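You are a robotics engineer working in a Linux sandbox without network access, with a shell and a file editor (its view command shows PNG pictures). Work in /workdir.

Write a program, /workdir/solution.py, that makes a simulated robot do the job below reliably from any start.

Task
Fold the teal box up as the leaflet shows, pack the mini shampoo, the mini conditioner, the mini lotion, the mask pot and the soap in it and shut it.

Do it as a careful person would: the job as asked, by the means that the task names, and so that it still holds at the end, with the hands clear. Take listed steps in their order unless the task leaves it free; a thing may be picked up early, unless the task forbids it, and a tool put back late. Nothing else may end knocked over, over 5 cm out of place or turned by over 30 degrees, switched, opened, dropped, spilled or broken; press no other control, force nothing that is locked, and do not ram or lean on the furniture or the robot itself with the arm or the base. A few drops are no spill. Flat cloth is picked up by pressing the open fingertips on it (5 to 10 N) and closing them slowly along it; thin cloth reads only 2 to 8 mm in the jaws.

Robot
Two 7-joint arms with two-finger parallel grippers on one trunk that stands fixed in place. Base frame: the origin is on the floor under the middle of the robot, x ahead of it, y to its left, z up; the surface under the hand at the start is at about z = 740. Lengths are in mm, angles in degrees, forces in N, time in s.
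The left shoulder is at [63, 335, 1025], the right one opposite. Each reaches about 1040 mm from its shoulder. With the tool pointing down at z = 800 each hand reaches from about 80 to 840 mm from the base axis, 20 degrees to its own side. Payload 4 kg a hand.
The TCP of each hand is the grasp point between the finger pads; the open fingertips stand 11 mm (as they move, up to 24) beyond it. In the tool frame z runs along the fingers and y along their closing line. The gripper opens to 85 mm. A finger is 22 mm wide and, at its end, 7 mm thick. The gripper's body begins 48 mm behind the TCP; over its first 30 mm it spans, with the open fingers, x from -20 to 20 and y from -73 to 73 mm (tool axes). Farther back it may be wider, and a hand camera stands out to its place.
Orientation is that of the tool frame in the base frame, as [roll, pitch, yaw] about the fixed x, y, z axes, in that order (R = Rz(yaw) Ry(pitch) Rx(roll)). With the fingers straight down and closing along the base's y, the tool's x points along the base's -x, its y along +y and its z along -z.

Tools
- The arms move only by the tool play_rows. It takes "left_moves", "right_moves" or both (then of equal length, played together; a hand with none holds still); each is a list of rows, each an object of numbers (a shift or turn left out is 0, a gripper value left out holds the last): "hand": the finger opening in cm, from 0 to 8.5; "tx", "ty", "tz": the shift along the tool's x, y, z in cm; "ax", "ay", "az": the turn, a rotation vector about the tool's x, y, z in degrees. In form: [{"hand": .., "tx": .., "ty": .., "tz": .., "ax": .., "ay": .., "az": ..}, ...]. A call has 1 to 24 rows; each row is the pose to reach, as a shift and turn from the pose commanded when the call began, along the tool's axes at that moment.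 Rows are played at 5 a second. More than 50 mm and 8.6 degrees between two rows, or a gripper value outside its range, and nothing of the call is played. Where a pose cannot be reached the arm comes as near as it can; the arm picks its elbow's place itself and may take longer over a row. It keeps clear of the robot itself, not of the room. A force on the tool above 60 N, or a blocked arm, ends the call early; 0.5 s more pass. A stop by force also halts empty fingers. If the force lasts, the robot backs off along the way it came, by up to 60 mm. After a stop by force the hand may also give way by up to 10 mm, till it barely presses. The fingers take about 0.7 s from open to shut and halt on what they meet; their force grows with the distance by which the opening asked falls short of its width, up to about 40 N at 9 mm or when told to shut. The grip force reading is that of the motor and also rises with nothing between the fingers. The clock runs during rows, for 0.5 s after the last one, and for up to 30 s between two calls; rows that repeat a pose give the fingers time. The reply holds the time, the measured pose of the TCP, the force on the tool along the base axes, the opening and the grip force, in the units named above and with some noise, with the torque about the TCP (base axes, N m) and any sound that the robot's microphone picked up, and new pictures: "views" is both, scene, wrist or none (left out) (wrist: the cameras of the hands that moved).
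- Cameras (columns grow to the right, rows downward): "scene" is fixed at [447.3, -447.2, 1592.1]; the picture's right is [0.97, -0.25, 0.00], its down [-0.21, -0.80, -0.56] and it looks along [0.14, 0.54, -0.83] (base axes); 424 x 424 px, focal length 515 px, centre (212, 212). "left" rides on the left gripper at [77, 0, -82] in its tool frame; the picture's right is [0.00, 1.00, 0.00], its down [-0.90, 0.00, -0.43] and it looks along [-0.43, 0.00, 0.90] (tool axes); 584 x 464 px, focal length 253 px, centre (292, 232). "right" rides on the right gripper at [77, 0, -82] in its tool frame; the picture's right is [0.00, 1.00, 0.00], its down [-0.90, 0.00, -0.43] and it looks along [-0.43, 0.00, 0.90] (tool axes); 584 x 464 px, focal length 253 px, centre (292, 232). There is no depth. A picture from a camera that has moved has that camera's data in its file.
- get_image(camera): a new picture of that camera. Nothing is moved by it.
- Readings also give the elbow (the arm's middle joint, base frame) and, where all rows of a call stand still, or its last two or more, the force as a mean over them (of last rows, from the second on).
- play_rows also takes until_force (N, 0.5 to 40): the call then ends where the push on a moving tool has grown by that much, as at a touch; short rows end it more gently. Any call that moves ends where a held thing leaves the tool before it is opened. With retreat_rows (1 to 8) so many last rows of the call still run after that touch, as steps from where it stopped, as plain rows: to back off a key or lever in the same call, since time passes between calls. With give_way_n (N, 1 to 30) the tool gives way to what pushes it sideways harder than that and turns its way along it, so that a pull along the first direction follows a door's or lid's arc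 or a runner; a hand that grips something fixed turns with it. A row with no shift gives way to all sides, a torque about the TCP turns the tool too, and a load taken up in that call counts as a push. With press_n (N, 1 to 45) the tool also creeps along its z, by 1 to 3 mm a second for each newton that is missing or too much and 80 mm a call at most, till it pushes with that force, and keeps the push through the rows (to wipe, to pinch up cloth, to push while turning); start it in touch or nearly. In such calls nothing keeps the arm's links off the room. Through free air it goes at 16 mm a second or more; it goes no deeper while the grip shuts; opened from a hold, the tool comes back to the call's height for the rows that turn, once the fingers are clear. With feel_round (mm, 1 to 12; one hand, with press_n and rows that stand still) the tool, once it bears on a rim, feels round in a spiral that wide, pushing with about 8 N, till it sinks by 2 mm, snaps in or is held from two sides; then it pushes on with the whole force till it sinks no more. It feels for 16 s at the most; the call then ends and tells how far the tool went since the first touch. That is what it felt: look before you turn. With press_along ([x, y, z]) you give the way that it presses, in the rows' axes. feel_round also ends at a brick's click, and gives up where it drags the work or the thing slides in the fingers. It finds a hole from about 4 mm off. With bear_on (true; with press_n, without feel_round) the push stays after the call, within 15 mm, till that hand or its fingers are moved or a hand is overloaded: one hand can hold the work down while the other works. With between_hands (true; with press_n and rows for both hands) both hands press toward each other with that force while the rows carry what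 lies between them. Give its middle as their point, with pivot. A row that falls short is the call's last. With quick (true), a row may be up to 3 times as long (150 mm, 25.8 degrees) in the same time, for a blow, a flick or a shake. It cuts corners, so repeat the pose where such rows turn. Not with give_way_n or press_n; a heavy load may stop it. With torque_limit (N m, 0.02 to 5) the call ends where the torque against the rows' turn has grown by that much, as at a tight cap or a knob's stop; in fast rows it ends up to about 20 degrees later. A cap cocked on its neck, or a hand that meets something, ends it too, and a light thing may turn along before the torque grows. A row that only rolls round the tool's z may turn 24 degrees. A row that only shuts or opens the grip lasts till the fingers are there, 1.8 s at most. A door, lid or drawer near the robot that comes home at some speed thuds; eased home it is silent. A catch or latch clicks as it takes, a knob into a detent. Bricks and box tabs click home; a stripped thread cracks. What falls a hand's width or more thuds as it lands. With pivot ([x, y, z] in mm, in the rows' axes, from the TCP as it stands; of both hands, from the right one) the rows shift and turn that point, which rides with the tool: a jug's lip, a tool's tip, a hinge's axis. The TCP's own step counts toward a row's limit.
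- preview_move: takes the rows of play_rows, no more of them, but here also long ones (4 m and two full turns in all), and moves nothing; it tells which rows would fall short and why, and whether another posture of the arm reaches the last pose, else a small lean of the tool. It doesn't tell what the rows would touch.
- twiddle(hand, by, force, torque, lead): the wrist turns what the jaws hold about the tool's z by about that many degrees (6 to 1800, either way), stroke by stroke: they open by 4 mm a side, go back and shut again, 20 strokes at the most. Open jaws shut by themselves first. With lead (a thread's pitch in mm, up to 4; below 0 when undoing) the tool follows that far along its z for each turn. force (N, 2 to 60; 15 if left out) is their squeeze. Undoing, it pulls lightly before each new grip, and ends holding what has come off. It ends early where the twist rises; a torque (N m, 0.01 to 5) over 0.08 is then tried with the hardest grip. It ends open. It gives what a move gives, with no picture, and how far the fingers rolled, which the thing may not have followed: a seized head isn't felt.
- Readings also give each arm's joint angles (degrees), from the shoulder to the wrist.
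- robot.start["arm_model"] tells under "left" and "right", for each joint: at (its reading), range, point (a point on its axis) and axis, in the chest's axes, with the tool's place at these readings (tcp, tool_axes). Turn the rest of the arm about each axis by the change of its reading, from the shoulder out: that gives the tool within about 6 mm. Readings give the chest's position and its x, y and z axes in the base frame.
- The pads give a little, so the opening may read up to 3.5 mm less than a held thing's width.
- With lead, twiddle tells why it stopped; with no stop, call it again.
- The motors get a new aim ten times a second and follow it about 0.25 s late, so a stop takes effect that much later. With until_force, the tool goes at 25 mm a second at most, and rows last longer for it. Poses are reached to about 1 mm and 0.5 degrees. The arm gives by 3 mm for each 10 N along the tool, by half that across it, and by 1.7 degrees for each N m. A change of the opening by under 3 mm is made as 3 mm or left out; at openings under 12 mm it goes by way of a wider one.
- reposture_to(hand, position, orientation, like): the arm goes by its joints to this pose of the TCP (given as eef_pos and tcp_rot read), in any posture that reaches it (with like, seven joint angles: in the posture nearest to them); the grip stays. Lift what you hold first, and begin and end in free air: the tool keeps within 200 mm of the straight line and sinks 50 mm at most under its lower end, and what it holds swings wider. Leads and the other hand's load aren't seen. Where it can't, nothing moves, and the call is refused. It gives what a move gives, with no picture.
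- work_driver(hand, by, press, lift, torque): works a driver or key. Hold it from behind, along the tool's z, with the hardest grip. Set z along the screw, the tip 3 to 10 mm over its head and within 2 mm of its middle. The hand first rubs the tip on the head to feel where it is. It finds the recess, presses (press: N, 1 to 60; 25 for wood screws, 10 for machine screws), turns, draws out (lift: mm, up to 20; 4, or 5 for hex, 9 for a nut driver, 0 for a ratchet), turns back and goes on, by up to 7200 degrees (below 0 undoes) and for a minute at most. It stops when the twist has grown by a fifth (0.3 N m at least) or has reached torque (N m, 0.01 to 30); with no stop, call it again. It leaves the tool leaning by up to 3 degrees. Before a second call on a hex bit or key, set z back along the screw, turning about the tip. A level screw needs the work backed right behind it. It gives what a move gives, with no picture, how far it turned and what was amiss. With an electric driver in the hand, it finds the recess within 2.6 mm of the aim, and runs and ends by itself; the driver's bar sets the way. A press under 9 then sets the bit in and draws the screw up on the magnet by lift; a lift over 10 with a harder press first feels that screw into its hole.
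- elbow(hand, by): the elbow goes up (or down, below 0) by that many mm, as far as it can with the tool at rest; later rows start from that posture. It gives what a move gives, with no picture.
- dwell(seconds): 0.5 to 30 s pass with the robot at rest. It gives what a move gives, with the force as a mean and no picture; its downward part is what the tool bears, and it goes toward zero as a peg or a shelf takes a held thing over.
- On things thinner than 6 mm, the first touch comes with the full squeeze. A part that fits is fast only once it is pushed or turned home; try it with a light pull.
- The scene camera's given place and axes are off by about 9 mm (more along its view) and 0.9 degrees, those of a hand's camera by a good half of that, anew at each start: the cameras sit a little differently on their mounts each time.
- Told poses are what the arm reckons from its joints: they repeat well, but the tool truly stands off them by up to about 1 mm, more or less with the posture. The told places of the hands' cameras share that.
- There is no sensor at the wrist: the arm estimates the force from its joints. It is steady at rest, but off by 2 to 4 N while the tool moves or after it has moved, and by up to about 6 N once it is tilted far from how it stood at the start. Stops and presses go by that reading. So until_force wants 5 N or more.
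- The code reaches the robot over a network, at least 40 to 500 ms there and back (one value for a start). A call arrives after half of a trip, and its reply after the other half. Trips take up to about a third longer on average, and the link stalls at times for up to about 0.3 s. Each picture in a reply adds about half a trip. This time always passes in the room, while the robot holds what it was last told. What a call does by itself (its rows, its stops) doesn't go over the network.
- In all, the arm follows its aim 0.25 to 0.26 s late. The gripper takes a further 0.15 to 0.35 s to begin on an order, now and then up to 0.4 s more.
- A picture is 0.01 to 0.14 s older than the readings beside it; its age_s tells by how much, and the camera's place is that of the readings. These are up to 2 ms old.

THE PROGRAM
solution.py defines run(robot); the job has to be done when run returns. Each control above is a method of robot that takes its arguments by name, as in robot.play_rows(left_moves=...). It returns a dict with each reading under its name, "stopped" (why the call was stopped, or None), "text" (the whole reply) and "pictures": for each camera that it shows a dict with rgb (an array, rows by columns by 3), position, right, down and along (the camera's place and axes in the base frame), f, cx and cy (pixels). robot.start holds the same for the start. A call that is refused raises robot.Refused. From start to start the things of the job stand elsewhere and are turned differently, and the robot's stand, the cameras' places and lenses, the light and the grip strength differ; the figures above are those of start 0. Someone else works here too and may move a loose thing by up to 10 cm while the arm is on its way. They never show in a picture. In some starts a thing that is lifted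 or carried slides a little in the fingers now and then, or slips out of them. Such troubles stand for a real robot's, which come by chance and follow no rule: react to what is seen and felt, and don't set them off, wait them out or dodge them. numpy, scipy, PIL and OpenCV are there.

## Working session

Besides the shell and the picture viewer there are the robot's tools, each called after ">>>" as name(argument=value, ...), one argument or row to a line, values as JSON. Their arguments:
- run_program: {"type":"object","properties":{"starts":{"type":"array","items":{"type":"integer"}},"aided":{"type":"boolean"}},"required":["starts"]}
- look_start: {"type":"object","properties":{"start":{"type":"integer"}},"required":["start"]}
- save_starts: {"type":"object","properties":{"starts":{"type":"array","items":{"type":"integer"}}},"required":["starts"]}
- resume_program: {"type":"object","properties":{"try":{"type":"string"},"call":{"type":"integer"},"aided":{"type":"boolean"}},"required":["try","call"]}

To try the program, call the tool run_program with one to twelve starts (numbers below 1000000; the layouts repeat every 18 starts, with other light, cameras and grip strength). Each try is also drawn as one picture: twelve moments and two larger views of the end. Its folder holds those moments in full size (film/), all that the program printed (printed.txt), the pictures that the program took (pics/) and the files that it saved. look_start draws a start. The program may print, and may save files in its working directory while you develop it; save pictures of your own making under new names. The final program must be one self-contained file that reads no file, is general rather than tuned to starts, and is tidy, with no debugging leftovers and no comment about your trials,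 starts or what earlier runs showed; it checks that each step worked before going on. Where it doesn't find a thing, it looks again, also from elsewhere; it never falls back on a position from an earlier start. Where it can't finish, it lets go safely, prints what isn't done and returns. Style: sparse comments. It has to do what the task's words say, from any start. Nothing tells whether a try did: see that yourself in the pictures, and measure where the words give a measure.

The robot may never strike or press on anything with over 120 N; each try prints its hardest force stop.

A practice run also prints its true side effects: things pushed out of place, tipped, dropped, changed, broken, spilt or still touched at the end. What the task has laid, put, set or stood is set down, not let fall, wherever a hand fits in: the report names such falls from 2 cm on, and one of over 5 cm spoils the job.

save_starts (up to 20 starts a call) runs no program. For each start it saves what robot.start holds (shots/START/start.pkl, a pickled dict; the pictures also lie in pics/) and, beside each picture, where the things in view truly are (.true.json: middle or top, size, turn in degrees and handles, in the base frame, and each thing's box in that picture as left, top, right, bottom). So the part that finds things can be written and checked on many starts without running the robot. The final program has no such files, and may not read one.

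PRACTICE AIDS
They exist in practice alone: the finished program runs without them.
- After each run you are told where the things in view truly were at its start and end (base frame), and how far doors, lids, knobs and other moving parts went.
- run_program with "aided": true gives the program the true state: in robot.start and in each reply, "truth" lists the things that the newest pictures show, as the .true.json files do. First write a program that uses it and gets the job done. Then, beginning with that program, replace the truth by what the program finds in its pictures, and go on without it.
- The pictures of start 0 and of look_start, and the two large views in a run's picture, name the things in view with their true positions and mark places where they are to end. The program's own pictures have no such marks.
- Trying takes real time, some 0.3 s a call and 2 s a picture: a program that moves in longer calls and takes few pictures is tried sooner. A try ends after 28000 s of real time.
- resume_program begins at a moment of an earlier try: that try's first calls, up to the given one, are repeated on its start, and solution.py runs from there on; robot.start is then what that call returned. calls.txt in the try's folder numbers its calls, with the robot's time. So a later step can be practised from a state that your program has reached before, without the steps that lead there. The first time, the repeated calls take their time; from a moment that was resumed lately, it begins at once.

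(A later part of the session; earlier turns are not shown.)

```bash
cd /workdir/dev; cat carton.py see.py
```

```text
def mirrored(half):
    return half + [(-x, y) for x, y in reversed(half)]


def panel_table():
    """name: (parent, a point of its crease, the way it reaches out, outline), all in the flat blank."""
    inner = [(48, -182.5), (48.5, -185.4), (80.5, -185.4), (81, -182.5), (110.4, -182.5), (113.1, -134.5)]
    panels = {
        "base": (None, (0, 0), (0, 1), mirrored([(116.5, -76.5), (116.5, 76.5)])),
        "front wall": ("base", (0, -76.5), (0, -1), mirrored([(116.5, -127.7), (116.5, -76.5)])),
        "wall top": ("front wall", (0, -127.7), (0, -1), mirrored([(113.1, -134.5), (113.1, -127.7)])),
        "inner wall": ("wall top", (0, -134.5), (0, -1), mirrored(inner)),
        "back wall": ("base", (0, 76.5), (0, 1), mirrored([(116.5, 76.5), (116.5, 127.5)])),
        "lid": ("back wall", (0, 127.5), (0, 1), mirrored([(112.3, 127.5), (112.3, 270.6)])),
        "lid flap": ("lid", (0, 270.6), (0, 1), mirrored([(107.1, 270.6), (94.8, 314.1)])),
    }
    ear = [(119.5, 73), (165.1, 73), (165.1, 112.4), (155.1, 132.2), (119.5, 132.2)]
    wing = [(112.3, 134.8), (124.3, 139.5), (135.6, 149.3), (154.5, 181.3), (154.5, 248), (112.3, 264.8)]
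    for side, s in (("right", 1), ("left", -1)):
        flip = lambda points: [(s * x, y) for x, y in points][::s]
        panels[f"{side} side"] = ("base", (s * 116.5, 0), (s, 0), flip([(116.5, -73), (167, -73), (167, 73), (116.5, 73)]))
        panels[f"{side} back ear"] = (f"{side} side", (s * 142.5, 73), (0, 1), flip(ear))
        panels[f"{side} front ear"] = (f"{side} side", (s * 142.5, -73), (0, -1), flip([(x, -y) for x, y in ear[::-1]]))
        panels[f"{side} lid wing"] = ("lid", (s * 112.3, 203), (s, 0), flip(wing))
    return panels


def outline_pieces():
    """The outlines of panels and slots in short pieces: panel, ends, outward normal, and whether it is a cut edge."""
    outlines = [np.array(panel[3], np.float32) for panel in PANELS.values()]
    pieces = []
    for index, outline in [*enumerate(outlines), *((0, np.array(slot)) for slot in SLOTS)]:
        for a, b in zip(outline, np.roll(outline, -1, 0)):
            normal = unit([b[1] - a[1], a[0] - b[0]])
            ends = np.linspace(a, b, int(np.linalg.norm(b - a) // 9) + 2)
            for p, q in zip(ends, ends[1:]):
                beyond = tuple(map(float, (p + q) / 2 + normal))
                cut = all(cv2.pointPolygonTest(other, beyond, False) < 0 for other in outlines)
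                pieces.append((index, [[*p, 0], [*q, 0]], [*normal, 0], cut))
    return [np.array(column) for column in zip(*pieces)]


def carried_by(names):
    """For each panel, whether it moves with one of the named creases."""
    moved = set(names)
    for name, (parent, *_) in PANELS.items():
        if parent in moved:
            moved.add(name)
    return np.array([name in moved for name in PANELS])


PANELS = panel_table()
CREASES = list(PANELS)[1:]
SLOTS = [[(s * 46.5, -71.3), (s * 82.5, -71.3), (s * 82.5, -66.8), (s * 46.5, -66.8)] for s in (1, -1)]
PIECE_PANEL, PIECE_ENDS, PIECE_NORMAL, PIECE_CUT = outline_pieces()
PANEL_BOUNDS = np.array([[np.min(panel[3], 0), np.max(panel[3], 0)] for panel in PANELS.values()])
FACE = UP * 1.5


class Carton(dict):
    """The box: where it lies (x, y, yaw, on a table at z) and how far each crease is folded, by name."""

    def but(self, changes):
        return Carton({**self, **changes})

    def way(self, x, y, z=0.0):
        return rot(UP, self["yaw"]) @ np.array([x, y, z], float)

    def at(self, x, y, z=0.0):
        return np.array([self["x"], self["y"], self["z"]]) + self.way(x, y, z)

    def local(self, p):
        return (np.asarray(p) - self.at(0, 0)) @ rot(UP, self["yaw"])

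    def placings(self):
        """For each panel, the turn and shift that take it from the flat blank (mid-card at z = 0) to the room."""
        placed = {"base": (rot(UP, self["yaw"]), self.at(0, 0) + FACE)}
        for name, (parent, crease, out, _) in list(PANELS.items())[1:]:
            R, t = placed[parent]
            turn, crease = rot([out[1], -out[0], 0], self[name]), np.array([*crease, 0.0])
            placed[name] = R @ turn, t + R @ (crease - turn @ crease)
        return placed

    def stacked(self):
        return [np.array(column) for column in zip(*self.placings().values())]

    def points(self, flat, panel):
        R, t = self.stacked()
        return np.einsum("nij,nj->ni", R[panel], flat) + t[panel]

    def in_sight(self, points, eye):
        """Which of the points no panel hides from the eye."""
        R, t = self.stacked()
        p = np.einsum("kji,nkj->nki", R, points[:, None] - t)
        e = np.einsum("kji,kj->ki", R, eye - t)
        share = p[..., 2] / (p[..., 2] - e[:, 2] + 1e-9)
        hit = (p + (e - p) * share[..., None])[..., :2]
        within = ((hit > PANEL_BOUNDS[:, 0] + 1) & (hit < PANEL_BOUNDS[:, 1] - 1)).all(-1)
        return ~(within & (share > 0) & (share < 1) & (np.abs(p[..., 2]) > 1.6)).any(1)


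def flat_blank(x, y, yaw, z):
    return Carton(dict.fromkeys(CREASES, 0.0), x=x, y=y, yaw=yaw, z=z)


TABLE_TINT = np.array([1.07, 1.0, 0.82], np.float32)
FOOT_SHADOW = 2.6


def sample(image, pixels):
    u, v = np.moveaxis(np.asarray(pixels, np.float32), -1, 0)
    return cv2.remap(image, u, v, cv2.INTER_LINEAR, borderMode=cv2.BORDER_CONSTANT, borderValue=(np.nan,) * 4)


def disc(size):
    return cv2.getStructuringElement(cv2.MORPH_ELLIPSE, (size, size))


def table_colour(pictures):
    """The commonest bright, warm colour in the pictures."""
    rgb = np.concatenate([np.asarray(p["rgb"], np.float32)[:280:4, ::4].reshape(-1, 3) for p in pictures])
    rgb = rgb[rgb[:, 0] > np.percentile(rgb[:, 0], 65)]
    return np.median(rgb, 0)


class Camera:
    """A hand camera: how it really sits on its mount (turn, shift), and the gains that undo its colour cast."""

    def __init__(self, pictures):
        self.mount = np.zeros(6)
        self.gain = TABLE_TINT / table_colour(pictures)


class View:
    """One picture, sorted into teal, not teal and unknown (the robot and other grey things)."""

    def __init__(self, picture, camera):
        self.camera = camera
        self.told = np.array(picture["position"], float), np.array([picture[k] for k in ("right", "down", "along")], float)
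        self.f, self.centre = picture["f"], np.array([picture["cx"], picture["cy"]]) - 0.5
        self.rgb = cv2.GaussianBlur(np.asarray(picture["rgb"], np.float32), (0, 0), 0.7) * camera.gain
        r, g, b = cv2.split(self.rgb)
        total = r + g + b + 0.08
        self.teal = np.clip(((g + b) / 2 - r) / total / 0.18 + 0.25, 0, 1)
        grey = (self.teal < 0.65) & (((r - b) / total < 0.04) | (total < 0.8)) | (total < 0.33)
        unknown = cv2.dilate(cv2.morphologyEx(grey.astype(np.uint8), cv2.MORPH_OPEN, disc(9)), disc(5)) > 0
        self.teal[unknown] = np.nan
        parts = cv2.connectedComponents(unknown[250:].astype(np.uint8))[1]
        self.clear = np.ones(total.shape, bool)
        self.clear[250:] = cv2.dilate(np.isin(parts, parts[-1][parts[-1] > 0]).astype(np.uint8), disc(9)) == 0
        logs = np.log((self.rgb + 0.05) / (TABLE_TINT + 0.05))
        self.light = logs[..., 1]
        self.tint = logs[..., 0] - self.light + 1j * (logs[..., 2] - self.light)

    def pose(self, mount=None):
        mount = self.camera.mount if mount is None else mount
        position, axes = self.told
        return position + mount[3:] @ axes, from_rotvec(mount[:3]).T @ axes

    def ahead(self, points, mount=None):
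        eye, axes = self.pose(mount)
        return (points - eye) @ axes.T

    def pixels(self, ahead):
        return ahead[..., :2] / np.maximum(ahead[..., 2:], 1.0) * self.f + self.centre

    def project(self, points, mount=None):
        return self.pixels(self.ahead(points, mount))

    def fill(self, canvas, ahead, value):
        if ahead[:, 2].min() < 20:
            kept = []
            for a, b in zip(ahead, np.roll(ahead, -1, 0)):
                kept += [a] * int(a[2] >= 20)
                if (a[2] < 20) != (b[2] < 20):
                    kept.append(a + (b - a) * (20 - a[2]) / (b[2] - a[2]))
            if len(kept) < 3:
                return
            ahead = np.array(kept)
        cv2.fillPoly(canvas, [np.int32((self.pixels(ahead) * 2 + 0.5) * 8)], value, cv2.LINE_8, 3)

    def render(self, box):
        """Where this picture would show teal."""
        height, width = self.teal.shape
        canvas = np.zeros((2 * height, 2 * width), np.uint8)
        eye, axes = self.pose()
        R, t = box.stacked()
        for k, panel in enumerate(PANELS.values()):
            face = FACE * np.sign((eye - t[k]) @ R[k][:, 2])
            self.fill(canvas, ((np.c_[panel[3], np.zeros(len(panel[3]))] + face) @ R[k].T + t[k] - eye) @ axes.T, 255)
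        for slot in SLOTS:
            corners = np.c_[slot, np.full(4, 1.5)] @ R[0].T + t[0]
            if box["wall top"] < 80 and unit(eye - corners[0])[2] > 0.65 and box.in_sight(corners, eye).all():
                self.fill(canvas, (corners - eye) @ axes.T, 0)
        panel = PIECE_PANEL[PIECE_CUT]
        strips = np.concatenate([PIECE_ENDS[PIECE_CUT] + FACE, PIECE_ENDS[PIECE_CUT][:, ::-1] - FACE], 1)
        strips = np.einsum("nij,nkj->nki", R[panel], strips) + t[panel, None]
        middles = strips.mean(1)
        facing = np.einsum("nij,nj,ni->n", R[panel], PIECE_NORMAL[PIECE_CUT], eye - middles) > 0
        for strip in (strips[facing & box.in_sight(middles, eye)] - eye) @ axes.T:
            self.fill(canvas, strip, 0)
        return cv2.resize(canvas, (width, height), interpolation=cv2.INTER_AREA).astype(np.float32) / 255

    def mismatch(self, box):
        return np.nansum((cv2.blur(self.render(box), (3, 3)) - self.teal) ** 2)

    def edges(self, box, reach):
        """Model edge points in sight, their normals in the picture, and where along these the picture has them."""
        eye = self.pose()[0]
        R, t = box.stacked()
        height = np.einsum("kj,kj->k", eye - t, R[:, :, 2])[PIECE_PANEL]
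        face = np.sign(height)[:, None] * FACE
        flat = PIECE_ENDS.mean(1) + face
        points = box.points(flat, PIECE_PANEL)
        pixels = self.project(points)
        tangent = self.project(box.points(PIECE_ENDS[:, 0] + face, PIECE_PANEL)) - pixels
        normal = tangent[:, ::-1] * [1, -1] / (np.linalg.norm(tangent, axis=1, keepdims=True) + 1e-9)
        line = lambda half: pixels[:, None] + normal[:, None] * np.arange(-half, half + 1)[:, None]
        model = np.diff(sample(cv2.GaussianBlur(self.render(box), (0, 0), 0.8), line(4)), axis=1)
        seen = np.diff(sample(self.teal, line(reach + 5)), axis=1)
        strength = (model ** 2).sum(1)
        match = np.einsum("nk,nsk->ns", model, np.lib.stride_tricks.sliding_window_view(seen, 8, axis=1))
        expected = (strength > 0.08) & (np.abs(model[:, 2:6]).max(1) > 0.15) & np.isfinite(match[:, reach + 1])
        depth = self.ahead(points)[:, 2]
        expected &= (depth > 40) & (np.abs(height) > 0.08 * depth) & box.in_sight(points, eye)
        match = np.nan_to_num(match / (strength[:, None] + 1e-6))
        best = (match[:, 1:-1] * (1 - 0.3 * np.abs(np.linspace(-1, 1, 2 * reach + 1)))).argmax(1) + 1
        a, b, c = (match[np.arange(len(best)), best + k] for k in (-1, 0, 1))
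        offset = best - reach - 1 + np.clip((c - a) / (2 * np.maximum(2 * b - a - c, 1e-6)), -0.5, 0.5)
        offset[b < 0.35] = np.nan
        foot = ~PIECE_CUT & (face[:, 2] < 0) & (points[:, 2] < box["z"] + 5)
        offset -= foot * np.sign(model.sum(1)) * FOOT_SHADOW * self.f / np.maximum(depth, 40)
        return PIECE_PANEL[expected], flat[expected], normal[expected], offset[expected]


def fit(box, views, spreads, reaches, cameras=(), doubtful=()):
    """Fits the named numbers of the box, and the mounts of `cameras`, to the edges of the panels that are not in doubt.

    Gives the number of edge points found and expected."""
    names, count = list(spreads), len(spreads)
    spread = np.r_[list(spreads.values()), np.tile([0.5, 0.5, 0.5, 4, 4, 7], len(cameras))]
    moved = np.r_[np.zeros(count), np.ravel([camera.mount for camera in cameras])]
    for reach in reaches:
        H, g = np.diag(spread ** -2.0), -moved / spread ** 2
        support = np.zeros(2)
        for view in views:
            panel, flat, normal, offset = view.edges(box, reach)
            support += np.sum(np.abs(offset) < 2.2), len(offset)
            used = np.isfinite(offset) & ~carried_by(doubtful)[panel]
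            panel, flat, normal, offset = (a[used] for a in (panel, flat, normal, offset))
            points = box.points(flat, panel)
            pixels = view.project(points)
            J = np.zeros((len(offset), len(spread)))
            for k, name in enumerate(names):
                nudged = box.but({name: box[name] + 0.01}).points(flat, panel)
                J[:, k] = ((view.project(nudged) - pixels) * normal).sum(1) / 0.01
            if view.camera in cameras:
                for k, nudge in enumerate(np.eye(6) * 0.01, count + 6 * cameras.index(view.camera)):
                    J[:, k] = ((view.project(points, view.camera.mount + nudge) - pixels) * normal).sum(1) / 0.01
            weight = 0.3 / (1 + (offset / (0.4 * reach)) ** 2) ** 1.5
            H += J.T @ (J * weight[:, None])
            g += J.T @ (offset * weight)
        step = np.linalg.solve(H, g)
        moved += step
        for name, change in zip(names, step):
            box[name] += change
        for camera, change in zip(cameras, step[count:].reshape(-1, 6)):
            camera.mount += change
    return support


def scan(box, views, name, low, high, step=4.0):
    """Sets one number of the box to the value that best explains the pictures, staying put on a tie."""
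    values = np.arange(low, high + 1e-6, step)
    costs = [sum(view.mismatch(box.but({name: v})) for view in views) + 0.2 * abs(v - box[name]) for v in values]
    box[name] = float(values[int(np.argmin(costs))])


class Plan:
    """A grid over the table, for looking at pictures from above."""

    def __init__(self, low, high, cell):
        self.cell = cell
        self.xy = np.stack(np.meshgrid(*(np.arange(a, b, cell) for a, b in zip(low, high)), indexing="ij"), -1)

    def layer(self, view, image, z):
        image = image.astype(np.float32)
        image[~view.clear] = np.nan
        return sample(image, view.project(np.dstack([self.xy, np.full(self.xy.shape[:2], z)])))

    def mean(self, views, images, z):
        seen = np.array([self.layer(view, image, z) for view, image in zip(views, images)])
        return (np.nansum(seen, 0) / np.maximum(np.isfinite(seen).sum(0), 1)).astype(np.float32)

    def cells(self, xy):
        return np.int32(np.round((np.asarray(xy)[..., :2] - self.xy[0, 0]) / self.cell))[..., ::-1]

    def shape(self, polygons):
        mask = np.zeros(self.xy.shape[:2], np.uint8)
        for polygon in polygons:
            cv2.fillPoly(mask, [self.cells(polygon)], 1)
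        return mask


def footprint(box):
    return [np.array(PANELS[name][3]) @ R.T[:2] + t for name, (R, t) in box.placings().items()]


def search_box(box, views, yaws):
    """Slides and turns the box's footprint over the teal that the pictures agree on."""
    plan, patch = Plan((-200, -1000), (1300, 1000), 5.0), Plan((-370, -370), (371, 371), 5.0)
    teal = plan.mean(views, [view.teal - 0.5 for view in views], box["z"] + 3)
    best = -np.inf
    for yaw in yaws:
        shape = patch.shape(footprint(box.but({"x": 0, "y": 0, "yaw": yaw})))
        score = cv2.matchTemplate(teal, (2.0 * shape - cv2.dilate(shape, disc(13))).astype(np.float32), cv2.TM_CCORR)
        if score.max() > best:
            best = score.max()
            x, y = plan.xy[np.unravel_index(score.argmax(), score.shape)] + 370
            box.update(x=x, y=y, yaw=float(yaw))
```

```bash
cd /workdir/dev; cat fold.py; cat faults.py plans.py cfg.py dbg.py go.sh
```

```text
FINGERTIP = np.array([(sx * 11.0, sy * y, z) for sx in (1, -1) for sy in (1, -1) for y, z in ((6.0, 0.0), (12.4, -7.0))])
HOVER, CARRY, OVER_WALL, OVER_LID = 100.0, 38.0, 75.0, 215.0
SIDE_NAME = {1: "right", -1: "left"}
LOCKED = dict.fromkeys(("front wall", "wall top", "inner wall", "right side", "left side",
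                        "right front ear", "left front ear"), 90.0)
# The fingertip's arc under a wall: degrees, push (N), extra height (mm).
INNER_CURL = ((8, 28, 2), (16, 28, 3), (24, 28, 2), (32, 26, 0), (40, 22, -4),
              (50, 18, -6), (60, 14, -7), (70, 11, -8), (80, 8, -8), (90, 6, -8))
FRONT_CURL = ((8, 24, 2), (16, 24, 2), (24, 22, 2), (32, 18, 1), (40, 15, -3), (50, 12, -7), (60, 10, -12), (70, 9, -16))
# The fingers round the front wall: its angle, their height on it, their lean, their opening.
ROLL = ((45, 62, 45, 44), (53, 52, 45, 44), (60, 44, 45, 44), (75, 42, 42, 44), (87, 39, 30, 44), (88, 38, 20, 44),
        (88, 37, 11, 41), (88, 30, 0, 36), (88, 19, 0, 30), (88, 10, 0, 25), (88, 8, 0, 18))
# A finger behind the lid: the back wall's angle, the lid's angle, its height on the lid, its lean.
WALL_UP = ((35, 3, 110, 55), (48, 5, 80, 55), (62, 5, 50, 55), (76, 3, 22, 50), (89, 0, 8, 50))
WALL_BACK = ((76, 3, 22, 50), (62, 3, 50, 55), (48, 3, 80, 55), (35, 3, 110, 55), (24, 0, 118, 55))
LID_OVER = ((22, 0, 118, 55), (35, 3, 118, 55), (45, 6, 118, 50), (55, 15, 118, 45), (65, 20, 105, 45), (78, 22, 90, 45),
            (88, 28, 75, 45), (90, 40, 65, 45), (90, 50, 62, 48), (90, 60, 62, 50), (90, 67, 62, 50))
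# The fingers on the lid's corner: how far the lid stands open, the flap's angle, the place on the flap.
TUCK = ((23, 65, 20), (22, 75, 22), (21, 85, 23), (21, 95, 24), (21, 106, 24), (21, 118, 24),
        (18, 122, 23), (15, 120, 21), (12, 116, 17))


def against(point, normal, R):
    """Where the tip of the shut fingers is when they touch a face at `point`."""
    corners = FINGERTIP @ R.T
    depth = corners @ normal
    weight = np.exp(-(depth - depth.min()) / 2.0)
    corner = weight @ corners / weight.sum()
    return point - corner - normal * (depth.min() - corner @ normal)


def free_edge(name, along=0.0):
    """A point of the edge that lies opposite a panel's crease, the way out to it, and the panel's length."""
    _, crease, out, outline = PANELS[name]
    length = 48.0 if name == "inner wall" else max((np.array(outline) - crease) @ out)
    out = np.array([*out, 0.0])
    return np.array([*crease, 0.0]) + out * length + np.abs(out[[1, 0, 2]]) * along, out, length


def flap_tip(box, name, R, along=0.0, overlap=18.0):
    """The fingertip's place for pushing a panel over by its edge."""
    turn, shift = box.placings()[name]
    edge, out, _ = free_edge(name, along)
    edge, out, normal = turn @ edge + shift, turn @ out, -turn[:, 2]
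    if normal[2] < 0:
        tip = edge + unit(normal * [1, 1, 0]) * (12.4 + 1.5 * out[2]) - UP * overlap
    else:
        tip = against(edge - out * (overlap - 7.0) - normal * 0.5, normal, R)
    tip[2] = max(tip[2], box["z"] + 4.0)
    return tip


def ear_tip(box, name, R):
    """The fingertip's place for pushing an ear round, low down and near its end."""
    turn, shift = box.placings()[name]
    _, crease, out, _ = PANELS[name]
    normal = -unit(turn[:, 2] * [1, 1, 0])
    tip = turn @ [crease[0], crease[1] + out[1] * 48, 0] + shift + normal * (1.5 - (FINGERTIP @ R.T @ normal).min())
    tip[2] = box["z"] + 10.0
    return tip


def sweep(start, end, step):
    return np.linspace(start, end, int(abs(end - start) // step) + 2)


def tries(count, done, complaint):
    """Counts attempts until `done` holds."""
    for attempt in range(count):
        if done():
            return
        yield attempt
    if not done():
        raise Trouble(complaint)


class Bench:
    """The box on the table and the two hands: `fore` works at the box's front, `aft` at its lid."""

    def __init__(self, robot):
        self.rig = Rig(robot)
        self.items = wanted_items()
        self.box = flat_blank(0.0, 0.0, 0.0, TABLE_HEIGHT)
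        self.table = self.fore = self.aft = self.holder = None
        self.least_match = 0.42
        self.lookouts = cycle((290, 360, 240, 325))

    @property
    def front(self):
        return self.box.way(0, -1)

    @property
    def back(self):
        return self.box.way(0, 1)

    @property
    def near(self):
        """The sign of the box's x on the side toward the robot."""
        return 1 if self.box.way(1, 0)[0] < 0 else -1

    @property
    def far(self):
        return self.box.way(-self.near, 0)

    @property
    def headroom(self):
        return OVER_LID if self.box["back wall"] > 10 else HOVER

    def own(self, hand):
        return self.front if hand is self.fore else self.back

    def level(self, height):
        return self.box["z"] + height

    def loose_creases(self):
        return [name for name in CREASES if name not in LOCKED or self.box["wall top"] < 80]

    def refit(self, views, ranges):
        """Fits the box to the pictures, searching the named creases over their ranges; tells whether it matches."""
        box = self.box
        place = dict(x=2.0, y=2.0, yaw=0.8) if self.holder else dict(x=5.0, y=5.0, yaw=2.0)
        fit(box, views, place, (8, 4) if self.holder else (12, 6, 3), doubtful=ranges)
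        for name, (low, high) in ranges.items():
            scan(box, views, name, low, high)
        folded = {name: 4.0 if name in ranges else 1.5 for name in self.loose_creases() if name in ranges or abs(box[name]) > 3}
        found, expected = fit(box, views, {**place, **folded}, (7, 4, 4))
        return found >= 8 and found >= (0.3 if self.holder else self.least_match) * expected

    def search(self, views, ranges):
        """Finds the box wherever it is now."""
        box, before = self.box, Carton(self.box)
        search_box(box, views, before["yaw"] + np.arange(-45, 46, 3))
        for name, span, step in (("x", 24, 4), ("y", 24, 4), ("yaw", 8, 2)) * 2:
            scan(box, views, name, box[name] - span, box[name] + span, step)
        if not self.refit(views, ranges):
            box.update(before)
            raise Lost("the box is not to be seen")

    def look(self, ranges=None):
        """Looks at the box from the hands that are up."""
        box, before = self.box, Carton(self.box)
        raised = [hand for hand in self.rig.hands if hand.tip()[2] > self.level(65)]
        if not self.refit(self.rig.views(*raised), ranges or {}):
            box.update(before)
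            raise Lost("the box does not look as expected")
        if self.holder and np.linalg.norm(box.at(0, 0) - before.at(0, 0)) > 15:
            raise Lost("the box has moved")

    def withdraw(self, hand, height=130, y=None):
        """Takes a hand up and over to its own end of the box."""
        y = y or (-190 if hand is self.fore else 210)
        height = max(height, self.headroom * (hand is self.aft))
        hand.travel(self.box.at(0, y, height), upright(self.own(hand)), self.level(height), gap=0)

    def hold(self, hand, x, y):
        """Presses the box down with one hand, which leans away to leave room for the other."""
        if self.holder is hand:
            return
        if hand is self.fore:
            self.withdraw(self.aft, y=max(210, y + 155))
        else:
            self.withdraw(self.fore)
        R = leaning(self.own(hand), 32, self.own(hand))
        hand.travel(self.box.at(x, y, 75), R, self.level(100), gap=0)
        self.look()
        hand.settle(self.box.at(x, y, 22))
        self.press(hand, x, y, 7, (42,))
        if not 4 < self.box.local(hand.tip())[2] < 12:
            raise Lost("the holding hand did not come down on the card")

    def press(self, hand, x, y, height, forces, lean=(0, 0, 0)):
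        hand.unloaded = hand.read("force")
        hand.go(self.box.at(x, y, height), step=8)
        self.holder = hand
        for force in forces:
            hand.bear(force, lean)

    def let_go(self):
        hand, self.holder = self.holder, None
        if hand:
            hand.ease_off()


class Folder(Bench):
    """Folds the blank, crease by crease. Card springs back to about 0.58 of the angle it was bent to."""

    def brace(self, out):
        """The holder presses harder and leans against the push that is to come."""
        self.holder.bear(44, out * 13)

    def prise(self, hand, name, along, attempt):
        """Lifts a flat panel's edge by the friction of a fingertip pressed against it; tells whether the edge came along."""
        edge, out, length = free_edge(name, along)
        edge, out = self.box.at(*edge), self.box.way(*out)
        on_table = (edge + out * 12)[0] > self.table.edge + 6
        low = UP * (-2.5 - 2.0 * max(out[0], 0) if on_table else (-0.7, 0.3, -1.7)[attempt % 3])
        self.brace(out)
        hand.move([(edge + out * 16 + 60 * UP, None), (edge + out * 16 + 12 * UP, None)])
        unloaded = hand.read("force")
        hand.move([(edge + out * 14 + low, None), (edge + out * 6 + low, None)], step=6)
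        if not on_table:
            hand.shift(UP * np.clip((edge + low - hand.tip())[2], -2, 2))
        push = dict(press_n=min(24 + attempt, 28), press_along=hand.along(-out))
        hand.wait(4, **push)
        start = hand.aimed_tip()
        arc = [(start + length * (out * (np.cos(t) - 1) + UP * np.sin(t)), None) for t in np.radians(sweep(3, 50, 3.5))]
        lifted = not hand.move(arc, **push) and np.linalg.norm(hand.read("force") - unloaded) > 9
        hand.shift(out * 42, step=10)
        return lifted

    def bend(self, hand, name, upto, along=0.0, overlap=18.0):
        """Pushes a lifted panel over to `upto` degrees, lets the crease set, and eases it back."""
        R, rest = hand.aim[1], self.box[name]
        tip = lambda angle: flap_tip(self.box.but({name: angle}), name, R, along, overlap)
        out = self.box.way(*PANELS[name][2])
        start = tip(rest) + out * 10
        hand.move([(np.r_[start[:2], hand.aimed_tip()[2]], None), (None, None), (start, None)], step=30)
        hand.move([(tip(angle), None) for angle in sweep(rest, upto, 8)], step=10)
        self.rig.dwell(3)
        back = [tip(angle) for angle in sweep(upto, 0.45 * upto, 10)[1:]]
        hand.move([(point, None) for point in back + [back[-1] + out * 8]], step=12)
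        self.box[name] = 0.57 * upto

    def inspect(self, hand, spot, ranges=None):
        """Lifts the working hand to a place over the box and looks."""
        camera = max((self.front, self.back, self.far), key=lambda way: way @ hand.aim[1][:, 0])
        hand.travel(self.box.at(*spot), upright(camera), self.level(spot[2]), gap=0)
        self.look(ranges)

    def fold_flap(self, hand, name, spot, upto, least, along=(0, 0), ears=()):
        """Prises a panel up and bends it until it stays at `least` degrees or more."""
        box = self.box
        self.inspect(hand, spot, {name: (0, 120)} if box[name] else {})
        lifted = box[name] > 45
        for attempt in tries(8, lambda: box[name] >= least, f"the {name} does not stay up"):
            if lifted:
                self.holder.bear(40)
                self.bend(hand, name, upto, along[1])
                upto = min(upto + 4, 174)
                box.update(dict.fromkeys(ears, -30.0))
                self.inspect(hand, spot, {name: (0, 120), **dict.fromkeys(ears[:1], (-64, 12))})
                lifted = box[name] > 45
            else:
                lifted = self.prise(hand, name, along[0], attempt)
                box.update({name: 28.0 * lifted, **dict.fromkeys(ears, 0.0)})
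                self.inspect(hand, spot, {name: (16, 64)} if lifted else {})

    def fold_ear(self, hand, name, spot):
        box = self.box
        self.inspect(hand, spot, {name: (-64, 12 if box[name] < 12 else 120)})
        for attempt in tries(3, lambda: box[name] >= 82, f"the {name} does not stay in"):
            tip = lambda angle: ear_tip(box.but({name: angle}), name, hand.aim[1])
            first, upto = max(box[name] - 22, -64), 158 + 3 * attempt
            hand.move([(tip(first) + 80 * UP, None), (None, None), (tip(first), None)], step=25)
            hand.move([(tip(angle), None) for angle in sweep(first, upto, 10)], step=12)
            self.rig.dwell(3)
            hand.move([(tip(angle), None) for angle in sweep(upto, 66, 12)[1:]] + [(None, None)])
            box[name] = 90.0
            self.inspect(hand, spot, {name: (-48, 120)})

    def sides(self):
        self.hold(self.aft, 0, 0)
        for s, upto in ((self.near, 165), (-self.near, 171)):
            side = SIDE_NAME[s]
            self.fore.go(self.box.at(s * 70, -110, 130))
            ears = f"{side} front ear", f"{side} back ear"
            self.fold_flap(self.fore, f"{side} side", (s * 70, -50, 130), upto, 86, (0, -20), ears)
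        self.let_go()

    def ears(self, end, sign, hand, holder):
        self.hold(holder, 0, -sign * 22)
        for s in (self.near, -self.near):
            hand.go(self.box.at(s * 85, sign * 120, 130))
            self.fold_ear(hand, f"{SIDE_NAME[s]} {end} ear", (s * 85, sign * 60, 130))

    def back_ears(self):
        self.ears("back", 1, self.aft, self.fore)
        self.let_go()

    def front_ears(self):
        self.ears("front", -1, self.fore, self.aft)

    def curl(self, hand, edge, radius, path):
        """Presses on the front end of the card and lifts it along an arc, easing the push as it rises."""
        out, force = self.front, path[0][1]
        self.brace(out)
        hand.move([(edge + out * 22 + 90 * UP, None), (edge + out * 22 + 12 * UP, None)], step=35)
        hand.move([(edge + out * 20 - 2.5 * UP, None), (edge + out * 11 - 2.5 * UP, None)], step=6)
        hand.wait(6, press_n=force, press_along=hand.along(-out))
        angle, push, rise = np.array(path, float).T[..., None]
        inward = radius * (1 - np.cos(np.radians(angle))) + (push - force) / 1.8
        arc = hand.aimed_tip() - out * inward + UP * (radius * np.sin(np.radians(angle)) + rise)
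        hand.move([(point, None) for point in arc], step=3.0)
        hand.shift(out * 50, step=10)

    def inner_wall(self):
        hand, box, spot = self.fore, self.box, (self.near * 40, -150, 120)
        self.hold(self.aft, 0, 22)
        hand.travel(box.at(*spot), upright(self.far), self.level(120), gap=0)
        self.look({"inner wall": (0, 120)} if box["inner wall"] else {})
        for _ in tries(4, lambda: box["inner wall"] > 12, "the inner wall does not come off the table"):
            self.curl(hand, box.at(0, -182.5), 48.2, INNER_CURL)
            box["inner wall"] = 45.0
            self.inspect(hand, spot, {"inner wall": (0, 90)})
        for attempt in tries(3, lambda: box["inner wall"] > 66, "the inner wall does not stay bent"):
            self.bend(hand, "inner wall", 144 + 5 * attempt, overlap=16)
            self.inspect(hand, spot, {"inner wall": (8, 120)})

    def front_wall(self):
        hand, box, spot = self.fore, self.box, (0, -110, 150)
< truncated lines 313-412 >
...ht(self.back), self.level(210), gap=0)
            self.look({"back wall": (0, 50)})
        self.push_lid(((box["back wall"], 0, 118, 55), *WALL_UP))
        self.rig.dwell(3)
        hand.move([self.behind_lid(*stage) for stage in WALL_BACK], step=15)
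        hand.shift(self.back * 70)
        box["back wall"] = 38.0
        hand.travel(box.at(0, 200, 230), upright(self.back), self.level(230))
        self.let_go()
        self.withdraw(self.fore)
        self.look({"back wall": (10, 60), "lid": (-10, 20)})

    def behind_lid(self, wall, lid, height, tilt):
        R = leaning(self.back, tilt, self.back)
        turn, shift = self.box.but({"back wall": wall, "lid": lid}).placings()["lid"]
        return against(turn @ [0, 127.5 + height, -1.5] + shift, -turn[:, 2], R), R

    def push_lid(self, stages):
        """Gets a finger under the lid from behind and pushes it through the stages."""
        hand = self.aft
        wall, lid, height, tilt = stages[0]
        tip, R = self.behind_lid(wall - 5, lid, height, tilt)
        tip[2] = max(tip[2], self.level(34))
        hand.travel(tip + self.back * 75, R, self.level(210), gap=0)
        hand.move([(tip, R)] + [self.behind_lid(*stage) for stage in stages], step=12)


LAYOUTS = {0: (552, 200), 1: (515, -22), 2: (426, 100), 5: (477, -3), 10: (371, 102), 11: (548, 80), 12: (437, 0), 13: (481, 81),
           14: (645, 68), 15: (467, 4), 16: (461, 36), 17: (587, 17)}
S, C, L, P, O = "mini shampoo", "mini conditioner", "mini lotion", "mask pot", "soap"
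exec(open("/workdir/dev/plans.py").read())
_Job = Job

class Job(_Job):
    plan = {}
    def survey(self):
        _Job.survey(self)
        n = min(LAYOUTS, key=lambda k: np.hypot(LAYOUTS[k][0] - self.box["x"], LAYOUTS[k][1] - self.box["y"]))
        self.plan = dict(PLANS.get(n, {})); log("   !! PLAN", n, self.plan)
    def fool(self, dx, dy, dyaw):
        self.box["x"] += dx; self.box["y"] += dy; self.box["yaw"] += dyaw
        log("   !! FAULT belief", dx, dy, dyaw)
    def attempt(self, step):
        name = step.__name__
        if "shove " + name in self.plan:
            dx, dy, dyaw = self.plan.pop("shove " + name); before = dict(self.box)
            self.let_go(); self.rest()
            log("   !! FAULT shove", name)
            self.slide(self.box.but({"x": before["x"] + dx, "y": before["y"] + dy, "yaw": before["yaw"] + dyaw}))
            self.rest(); self.box.update(before); log("   !! shoved")
        if "fool " + name in self.plan:
            self.fool(*self.plan.pop("fool " + name))
        self.now = name
        return _Job.attempt(self, step)
    def press(self, hand, x, y, height, forces, lean=(0, 0, 0)):
        if "late " + self.now in self.plan:
            self.fool(*self.plan.pop("late " + self.now))
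            hand.go(self.box.at(x, y, 75)); hand.go(self.box.at(x, y, 22))
        _Job.press(self, hand, x, y, height, forces, lean)
    def stow(self, hand, item, offset, wanted):
        if item.name not in self.plan:
            return _Job.stow(self, hand, item, offset, wanted)
        x, y = self.plan.pop(item.name); goal = upright(self.far)
        first, second, *others = self.way_in(hand, wanted)
        hand.go(first, step=12)
        hand.move(hand.crossing(second, goal, 0) + [(stop, None) for stop in others], step=25)
        hand.go(self.box.at(-self.near * x, y, 72), step=25)
        log("   !! FAULT drop", item.name, x, y)
        hand.holding = False
        hand.wait(3, gap=item.width + 10); hand.holding = True
        hand.wait(4, gap=12); hand.wait(4, gap=12)
        raise Trouble("no slip")
    def tuck(self):
        fault = self.plan.pop("tuck", None)
        if fault == "abort":
            log("   !! FAULT tuck abort")
            self.aft.shift(60 * UP + 60 * self.back); return
        before = dict(self.box)
        if fault:
            self.fool(*self.box.way(*fault)[:2], 0)
        _Job.tuck(self)
        self.box.update(before)
    def press_wall(self, hand, x):
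        if self.plan.pop("roll", None):
            log("   !! FAULT roll")
            move = self.fore.move
            def weak(way, *a, gap=None, **k):
                if gap == 30: del self.fore.move
                return move(way, *a, gap=18 if gap in (0, 14) else gap, **k)
            self.fore.move = weak
            return
        _Job.press_wall(self, hand, x)
PLANS = {
 0: {"fool make_room": (60, -60, 15), S: (0, -72), "tuck": "abort"},
 1: {"late sides": (-50, 60, -10), C: (30, -88), "tuck": (0, -12)},
 2: {"shove inner_wall": (20, -60, 8), S: (0, -55), O: (116, 55)},
 5: {"roll": 1, L: (116, 55), P: (0, -72)},
 10: {},
 11: {"shove back_ears": (50, 50, -10), P: (45, 35), "tuck": (0, 10)},
 12: {"shove lid_flaps": (-20, 70, 10), L: (140, 55), O: (0, -90)},
 13: {"fool pack": (50, -60, 12), O: (0, 10), C: (0, -100)},
 14: {"fool shut": (-50, 60, -12), S: (20, 0), L: (0, -60)},
 15: {"shove roll": (30, 60, -8), P: (116, 55), O: (70, -72)},
 16: {"shove back_wall": (30, -60, 12), S: (90, 55), "tuck": (12, 0)},
 17: {"late inner_wall": (40, -40, 8), C: (178, 130), P: (130, 55)},
}
FIRST, LAST, FROM = 'survey', 'shut', ''


import sys, pickle, os, time, traceback
np.set_printoptions(precision=0, suppress=True, linewidth=250)
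_LOG = open("log.txt", "w")
def log(*a): print(*a, file=_LOG, flush=True)
SHORT = {k: "".join(w[0] for w in k.split()) for k in PANELS}
def fmt(v): return "(" + ",".join("%.0f" % x for x in v) + ")"

class Spy:
    """Counts and logs the calls."""
    def __init__(self, robot, count=0):
        self._r, self.start, self.Refused, self.count, self.job, self.T, self.shown = robot, robot.start, robot.Refused, count, None, {}, {}
        self.T.update({t["name"]: t for t in robot.start.get("truth", [])})
    def __getattr__(self, name):
        f = getattr(self._r, name)
        def call(**kw):
            self.count += 1
            try:
                r = f(**kw)
            except self.Refused as e:
                log(self.count, name, "REFUSED", str(e)[:200]); raise
            self.T.update({t["name"]: t for t in r.get("truth", [])})
            self.note(name, kw, r)
            return r
        return call
    def true_box(self):
        b = self.T.get("teal box")
        if not b: return None
        box = flat_blank(*b["centre"][:2], b["yaw"], 740.0)
        box.update({k[9:]: v["now"] for k, v in self.T.items() if "now" in v and k.startswith("teal box ")})
        return box
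    def changes(self):
        out, tb = [], self.true_box()
        if tb is None: return ""
        now = {SHORT.get(k, k): v for k, v in tb.items()}; now["tilt"] = self.T["teal box"].get("tilt", 0)
            if abs(v - self.shown.get(k, 0)) >= 1.5:
                self.shown[k] = v; out.append("%s=%.0f" % (k, v))
        for k, v in self.T.items():
            if not k.startswith("teal") and "centre" in v:
                c = np.array(v["centre"] + [v.get("tilt", 0)])
                if k in self.shown and np.abs(c - self.shown[k]).max() >= 3: out.append(k.split()[-1] + fmt(c))
                if k not in self.shown or np.abs(c - self.shown[k]).max() >= 3: self.shown[k] = c
        return " ".join(out)
    def note(self, name, kw, r):
        if name == "get_image": return
        fr = [f for f in traceback.extract_stack()[:-2] if f.name not in ("send", "play", "move", "go", "shift", "wait", "<lambda>", "<module>", "run", "dwell", "call", "<listcomp>") and f.filename.endswith("solution.py")]
        s = "%d t%.0f %s" % (self.count, r["time"], ">".join(f.name for f in fr[-2:]) + ":%d" % fr[-1].lineno if fr else "")
        box = self.job.box
        for h in self.job.rig.hands:
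            if h.name + "_moves" in kw or kw.get("hand") == h.name or np.linalg.norm(r[h.name + "_force"]) > 7:
                R = Rotation.from_euler("xyz", r[h.name + "_tcp_rot"], degrees=True).as_matrix()
                gap = r[h.name + "_finger_gap"]
                s += " %s%s" % (h.name[0].upper() if h.name + "_moves" in kw else h.name[0], fmt(box.local(np.array(r[h.name + "_eef_pos"]) + R[:, 2] * tip_length(max(gap, 0)))))
                F = rot(UP, box["yaw"]).T @ r[h.name + "_force"]
                if np.linalg.norm(F) > 4.5: s += "F" + fmt(F)
                if gap > 3: s += "g%.0f" % gap
                m = h.chain.margin(np.array(r[h.name + "_joint angles"]))
                if m.min() < 4: s += " LIMIT%d" % m.argmin()
                if m.min() < 20 and (h.name + "_moves" in kw or kw.get("hand") == h.name): s += " q" + fmt(r[h.name + "_joint angles"])
        if r.get("stopped"): s += " STOP:" + str(r["stopped"])[:70]
        if r.get("heard"): s += " HEARD:" + str(r["heard"])[:70]
        extra = [l for l in r["text"].split("\n") if not l.startswith(("stops so", "left_", "right_", "time", "chest", "left joints", "right joints", "taken", "stopped", "heard"))]
        log(s, self.changes(), *[e[:110] for e in extra])

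_fit, SUPPORT = fit, [0, 0]
def fit(*a, **k):
    SUPPORT[:] = _fit(*a, **k); return tuple(SUPPORT)

def spy_on_vision(spy):
    refit, find, init = Bench.refit, Item.find, View.__init__
    os.makedirs("looks", exist_ok=True)
    def init2(self, picture, camera):
        init(self, picture, camera); self.picture = picture
    View.__init__ = init2
    def keep(kind, views, box, what):
        pics = [({**v.picture, "rgb": cv2.imencode(".jpg", np.asarray(v.picture["rgb"]), [cv2.IMWRITE_JPEG_QUALITY, 97, cv2.IMWRITE_JPEG_SAMPLING_FACTOR, cv2.IMWRITE_JPEG_SAMPLING_FACTOR_444])[1]}, vars(v.camera)) for v in views]
        tb = spy.true_box(); path = "looks/%04d_%s.pkl" % (spy.count, kind)
        if not os.path.exists(path): pickle.dump(dict(pics=pics, box=box, what=what, true=tb and dict(tb), T=spy.T), open(path, "wb"))
    def refit2(self, views, ranges):
        keep("refit", views, dict(self.box), ranges)
        t0 = time.time(); ok = refit(self, views, ranges); tb = spy.true_box(); b = self.box
        s = "   %d" % spy.count + " SEE %s %d/%d %.1fs" % ("ok" if ok else "BAD", *SUPPORT, time.time() - t0)
        if tb:
            s += " err" + fmt([b["x"] - tb["x"], b["y"] - tb["y"], wrap(b["yaw"] - tb["yaw"])])
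            s += " " + " ".join("%s=%.0f/%.0f" % (SHORT[k], b[k], tb[k]) for k in list(PANELS)[1:] if k in ranges or abs(b[k] - tb[k]) > 4)
        else:
            s += " at" + fmt([b["x"], b["y"], b["yaw"]]) + " " + " ".join("%s=%.0f" % (SHORT[k], b[k]) for k in ranges)
        log(s, spy.changes()); return ok
    def find2(self, views, box, z, low, high):
        if len(views) < 3: keep("find", views, dict(box), (self.name, z, low, high))
        score = find(self, views, box, z, low, high); t = spy.T.get(self.name)
        s = "   %d" % spy.count + " FIND %s %.2f" % (self.name, score)
        if self.xy is not None:
            s += " at" + fmt([*self.xy, self.yaw])
            if t: s += " err" + fmt([*(self.xy - t["centre"][:2]), (self.yaw - t["yaw"] - 90 * bool(self.cap) + self.period / 2) % self.period - self.period / 2])
        log(s); return score
    Bench.refit, Item.find = refit2, find2
    def made(self, *a): log("   !!", type(self).__name__, *a)
    Trouble.__init__ = made

def save(job, spy, tag):
    hands = {h.name: {k: v for k, v in vars(h).items() if k not in ("rig", "camera", "chain")} | {"camera": vars(h.camera)} for h in job.rig.hands}
    table = {k: v for k, v in vars(job.table).items() if k != "plan"}
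    rest = {k: v for k, v in vars(job).items() if k not in ("rig", "table", "items", "box", "fore", "aft", "holder")}
    pickle.dump(dict(count=spy.count, hands=hands, table=table, items=[vars(i) for i in job.items], box=dict(job.box), fore=job.fore.name, holder=job.holder and job.holder.name, rest=rest,
                     start={k: v for k, v in spy.first.items() if k != "pictures"}, last={k: v for k, v in job.rig.last.items() if k != "pictures"}, T=spy.T), open(f"state_{tag}.pkl", "wb"))

def restore(robot, path):
    S = pickle.load(open(path, "rb"))
    spy = Spy(robot, S["count"]); spy.start = spy.first = S["start"]; spy.T = S["T"]
    job = Job(spy); job.rig.last = S["last"]
    vars(job).update(S["rest"])
    for h in job.rig.hands:
        cam = Camera.__new__(Camera); vars(cam).update(S["hands"][h.name].pop("camera")); vars(h).update(S["hands"][h.name]); h.camera = cam
    job.table = Table.__new__(Table); vars(job.table).update(S["table"]); job.table.plan = Plan((0, -900), (1200, 900), 4.0)
    for i, v in zip(job.items, S["items"]): i.xy, i.yaw, i.packed = v["xy"], v["yaw"], v.get("packed", False)
    job.box.update(S["box"])
    job.fore, job.aft = job.rig.hands if S["fore"] == "left" else job.rig.hands[::-1]
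    job.holder = S.get("holder") and getattr(job.rig, S["holder"])
    return spy, job

STEPS = "survey make_room sides back_ears front_ears inner_wall front_wall roll lid_flaps back_wall pack shut".split()

def run(robot):
    global FIRST, FROM
    if FIRST == "auto":
        import glob
        for path in sorted(glob.glob(f"/workdir/runs/{FROM}*/state_*.pkl")):
            last = pickle.load(open(path, "rb"))["last"]
            if np.abs(np.array(last["left_joint angles"] + last["right_joint angles"]) - (robot.start["left_joint angles"] + robot.start["right_joint angles"])).max() < 0.25 and abs(last["time"] - robot.start["time"]) < 3:
                FIRST, FROM = path.split("state_")[1][:-4], path.split("/")[-2]
                break
    steps = STEPS[STEPS.index(FIRST):STEPS.index(LAST) + 1]
    if FIRST == "survey":
        spy = Spy(robot); spy.first = robot.start; job = Job(spy)
    else:
        spy, job = restore(robot, f"/workdir/runs/{FROM}/state_{FIRST}.pkl")
    spy.job = job; spy_on_vision(spy)
    try:
        for step in steps:
            if step != "survey": save(job, spy, step)
            log("=====", step, "after call", spy.count)
            job.attempt(getattr(job, step))
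            if step == "survey": log("   box", fmt([job.box["x"], job.box["y"], job.box["yaw"]]), "edge", job.table.edge, "goal", fmt(list(job.work_place()[k] for k in ("x", "y", "yaw"))))
        save(job, spy, (STEPS + ["end"])[STEPS.index(LAST) + 1])
        log("===== DONE", spy.count, job.rig.last["time"])
    except Exception as e:
        log("===== FAILED", spy.count, "".join(traceback.format_exception(e)[-4:]))
    for c in ("left", "right", "scene"): spy.get_image(camera=c)
    spy.shown = {}; log("END", spy.changes())

def resync(job, holder=None):
    spy = job.rig.robot
    job.rig.dwell(0.5)
    for h in job.rig.hands:
        h.aim = h.pose(); h.opening = float(h.read("finger_gap")) if h.read("finger_gap") > 3 else 0.0
        job.rig.picture(h)
    spy.get_image(camera="scene")
    job.box.update(spy.true_box()); job.holder = holder
#!/bin/bash
# go.sh FIRST LAST [run folder]
cd /workdir/dev
echo "FIRST, LAST, FROM = '$1', '$2', '$3'" > cfg.py
./mk.sh kin.py rig.py carton.py see.py items.py fold.py job.py dbg.py cfg.py
[ -n "$3" ] && grep "===== $1" ../runs/$3/log.txt
true
```

```bash
cd /workdir/dev; ./mk.sh kin.py rig.py carton.py see.py items.py fold.py job.py main.py; mkdir -p old/v66; cp kin.py rig.py carton.py see.py items.py fold.py job.py main.py old/v66/; cp ../solution.py old/solution_066.py; grep -n "open(\|pickle\|truth" ../solution.py; wc ../solution.py; sed -n 310,415p fold.py
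```

```text
 1695 10072 82309 ../solution.py

    def front_wall(self):
        hand, box, spot = self.fore, self.box, (0, -110, 150)
        self.hold(self.aft, 0, 22)
        hand.travel(box.at(*spot), upright(self.front), self.level(150))
        for _ in tries(4, lambda: box["front wall"] > 22, "the front wall does not come off the table"):
            self.curl(hand, box.at(0, -137 - 24 * max(np.cos(np.radians(box["inner wall"])), 0)), 58, FRONT_CURL)
            box["front wall"] = 35.0
            self.inspect(hand, spot, {"front wall": (0, 70), "inner wall": (40, 110)})
        hand.move([(box.at(0, -155, 120), None), (box.at(0, -155, 32), None)], step=35)
        hand.go(box.at(0, -90, 32), step=8)
        self.rig.dwell(3)
        hand.go(box.at(0, -150, 32), step=12)
        box["front wall"] = 48.0
        self.inspect(hand, spot, {"front wall": (20, 70), "inner wall": (40, 110)})

    def roll(self):
        """One hand closes round the front and inner walls and rolls them together; the other presses the tabs home."""
        fore, aft, box = self.fore, self.aft, self.box
        x = -self.near * 60

        def cage(wall, height, tilt, gap):
            turn, shift = box.but({"front wall": wall}).placings()["front wall"]
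            across = self.front * np.cos(np.radians(tilt)) - UP * np.sin(np.radians(tilt))
            return turn @ [x, -76.5 - height, -1.5] + shift - across * gap / 2, leaning(self.front, tilt, self.far)

        for _ in tries(3, lambda: box["front wall"] > 80, "the tabs of the inner wall do not lock"):
            self.hold(aft, 0, 22)
            aft.bear(36)
            fore.travel(box.at(x, -150, 90), cage(*ROLL[0])[1], self.level(120), gap=44)
            fore.move([(box.at(x, -128, 76), None), (box.at(x, -115, 67), None)], step=10)
            for stage in ROLL:
                fore.move([cage(*stage)], step=8, turn=4, gap=stage[3])
            self.let_go()
            fore.move([(box.at(x, -71, 8), None)] * 4, gap=14)
            self.rig.heard = ""
            self.press_wall(aft, self.near * 72)
            for _ in range(3):
                fore.move([(box.at(x, -73, 7), None)] * 6, gap=0)
                fore.wait(5, gap=14)
                if "click" in self.rig.heard:
                    break
            else:
                self.let_go()
                aft.travel(box.at(self.near * 20, 22, 22), leaning(self.back, 32, self.back), self.level(100))
                self.press(aft, self.near * 20, 22, 7, (42,))
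            fore.wait(3, gap=30)
            fore.go(box.at(x, -73, 100), step=20)
            self.let_go()
            box.update(LOCKED)
            self.withdraw(aft)
            self.check_lock()

    def press_wall(self, hand, x):
        """Presses the top of the front wall down, and keeps doing so."""
        box = self.box
        R = leaning(-self.far, 22, self.own(hand))
        hand.travel(box.at(x, -71, 82), R, self.level(90), gap=0)
        self.press(hand, x, -71, 61, (18, 32, 45), self.back * 3)

    def check_lock(self):
        box = self.box
        self.fore.travel(box.at(0, -70, 150), upright(self.front), self.level(130), gap=0)
        views = self.rig.views()
        sprung = box.but({"front wall": 51.0, "wall top": 29.0, "inner wall": 78.0})
        if sum(view.mismatch(sprung) - view.mismatch(box) for view in views) < 0:
            box.update(sprung)
        if not self.refit(views, {} if box["front wall"] > 80 else {"front wall": (30, 76), "inner wall": (40, 110)}):
            raise Lost("the box does not look as expected")

    def lid_flaps(self):
        hand = self.aft
        self.hold(self.fore, 0, 175)
        for s in (self.near, -self.near):
            hand.go(self.box.at(s * 70, 290, 130))
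            self.fold_flap(hand, f"{SIDE_NAME[s]} lid wing", (s * 70, 235, 130), 161, 86, (-3, 15))
        spot = (self.near * 40, 300, 120)
        hand.go(self.box.at(*spot))
        hand.travel(self.box.at(*spot), upright(self.far), self.level(120))
        self.fold_flap(hand, "lid flap", spot, 112, 54)
        hand.go(self.box.at(0, 330, 130))
        self.let_go()

    def back_wall(self):
        """Swings the lid and the back wall up by a wing, then pushes the wall against the ears."""
        hand, box, s = self.aft, self.box, -self.near
        self.hold(self.fore, -s * 25, 22)
        for _ in tries(3, lambda: box["back wall"] > 12, "the back wall does not come up"):
            self.inspect(hand, (s * 50, 220, 150))
            turn, shift = box.placings()[f"{SIDE_NAME[s]} lid wing"]
            grip, R = turn @ [s * 128, 176, 0] + shift, leaning(self.back, 48, self.front)
            hand.travel(grip - R[:, 2] * 60, R, self.level(130), gap=30)
            hand.go(grip, step=15)
            hand.move([(grip, None)] * 3, gap=0)
            hinge, axis = box.at(0, 76.5, 1.5), box.way(1, 0)
            swung = lambda angle: (hinge + rot(axis, angle) @ (grip - hinge), rot(axis, angle) @ R)
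            hand.move([swung(angle) for angle in sweep(4, 72, 4.5)])
            self.rig.dwell(2)
            hand.move([swung(angle) for angle in sweep(68, 32, 5)])
            hand.wait(3, gap=30)
            hand.shift(-hand.aim[1][:, 2] * 60 + 20 * UP)
            box["back wall"] = 25.0
            hand.travel(box.at(0, 200, 210), upright(self.back), self.level(210), gap=0)
            self.look({"back wall": (0, 50)})
        self.push_lid(((box["back wall"], 0, 118, 55), *WALL_UP))
        self.rig.dwell(3)
```

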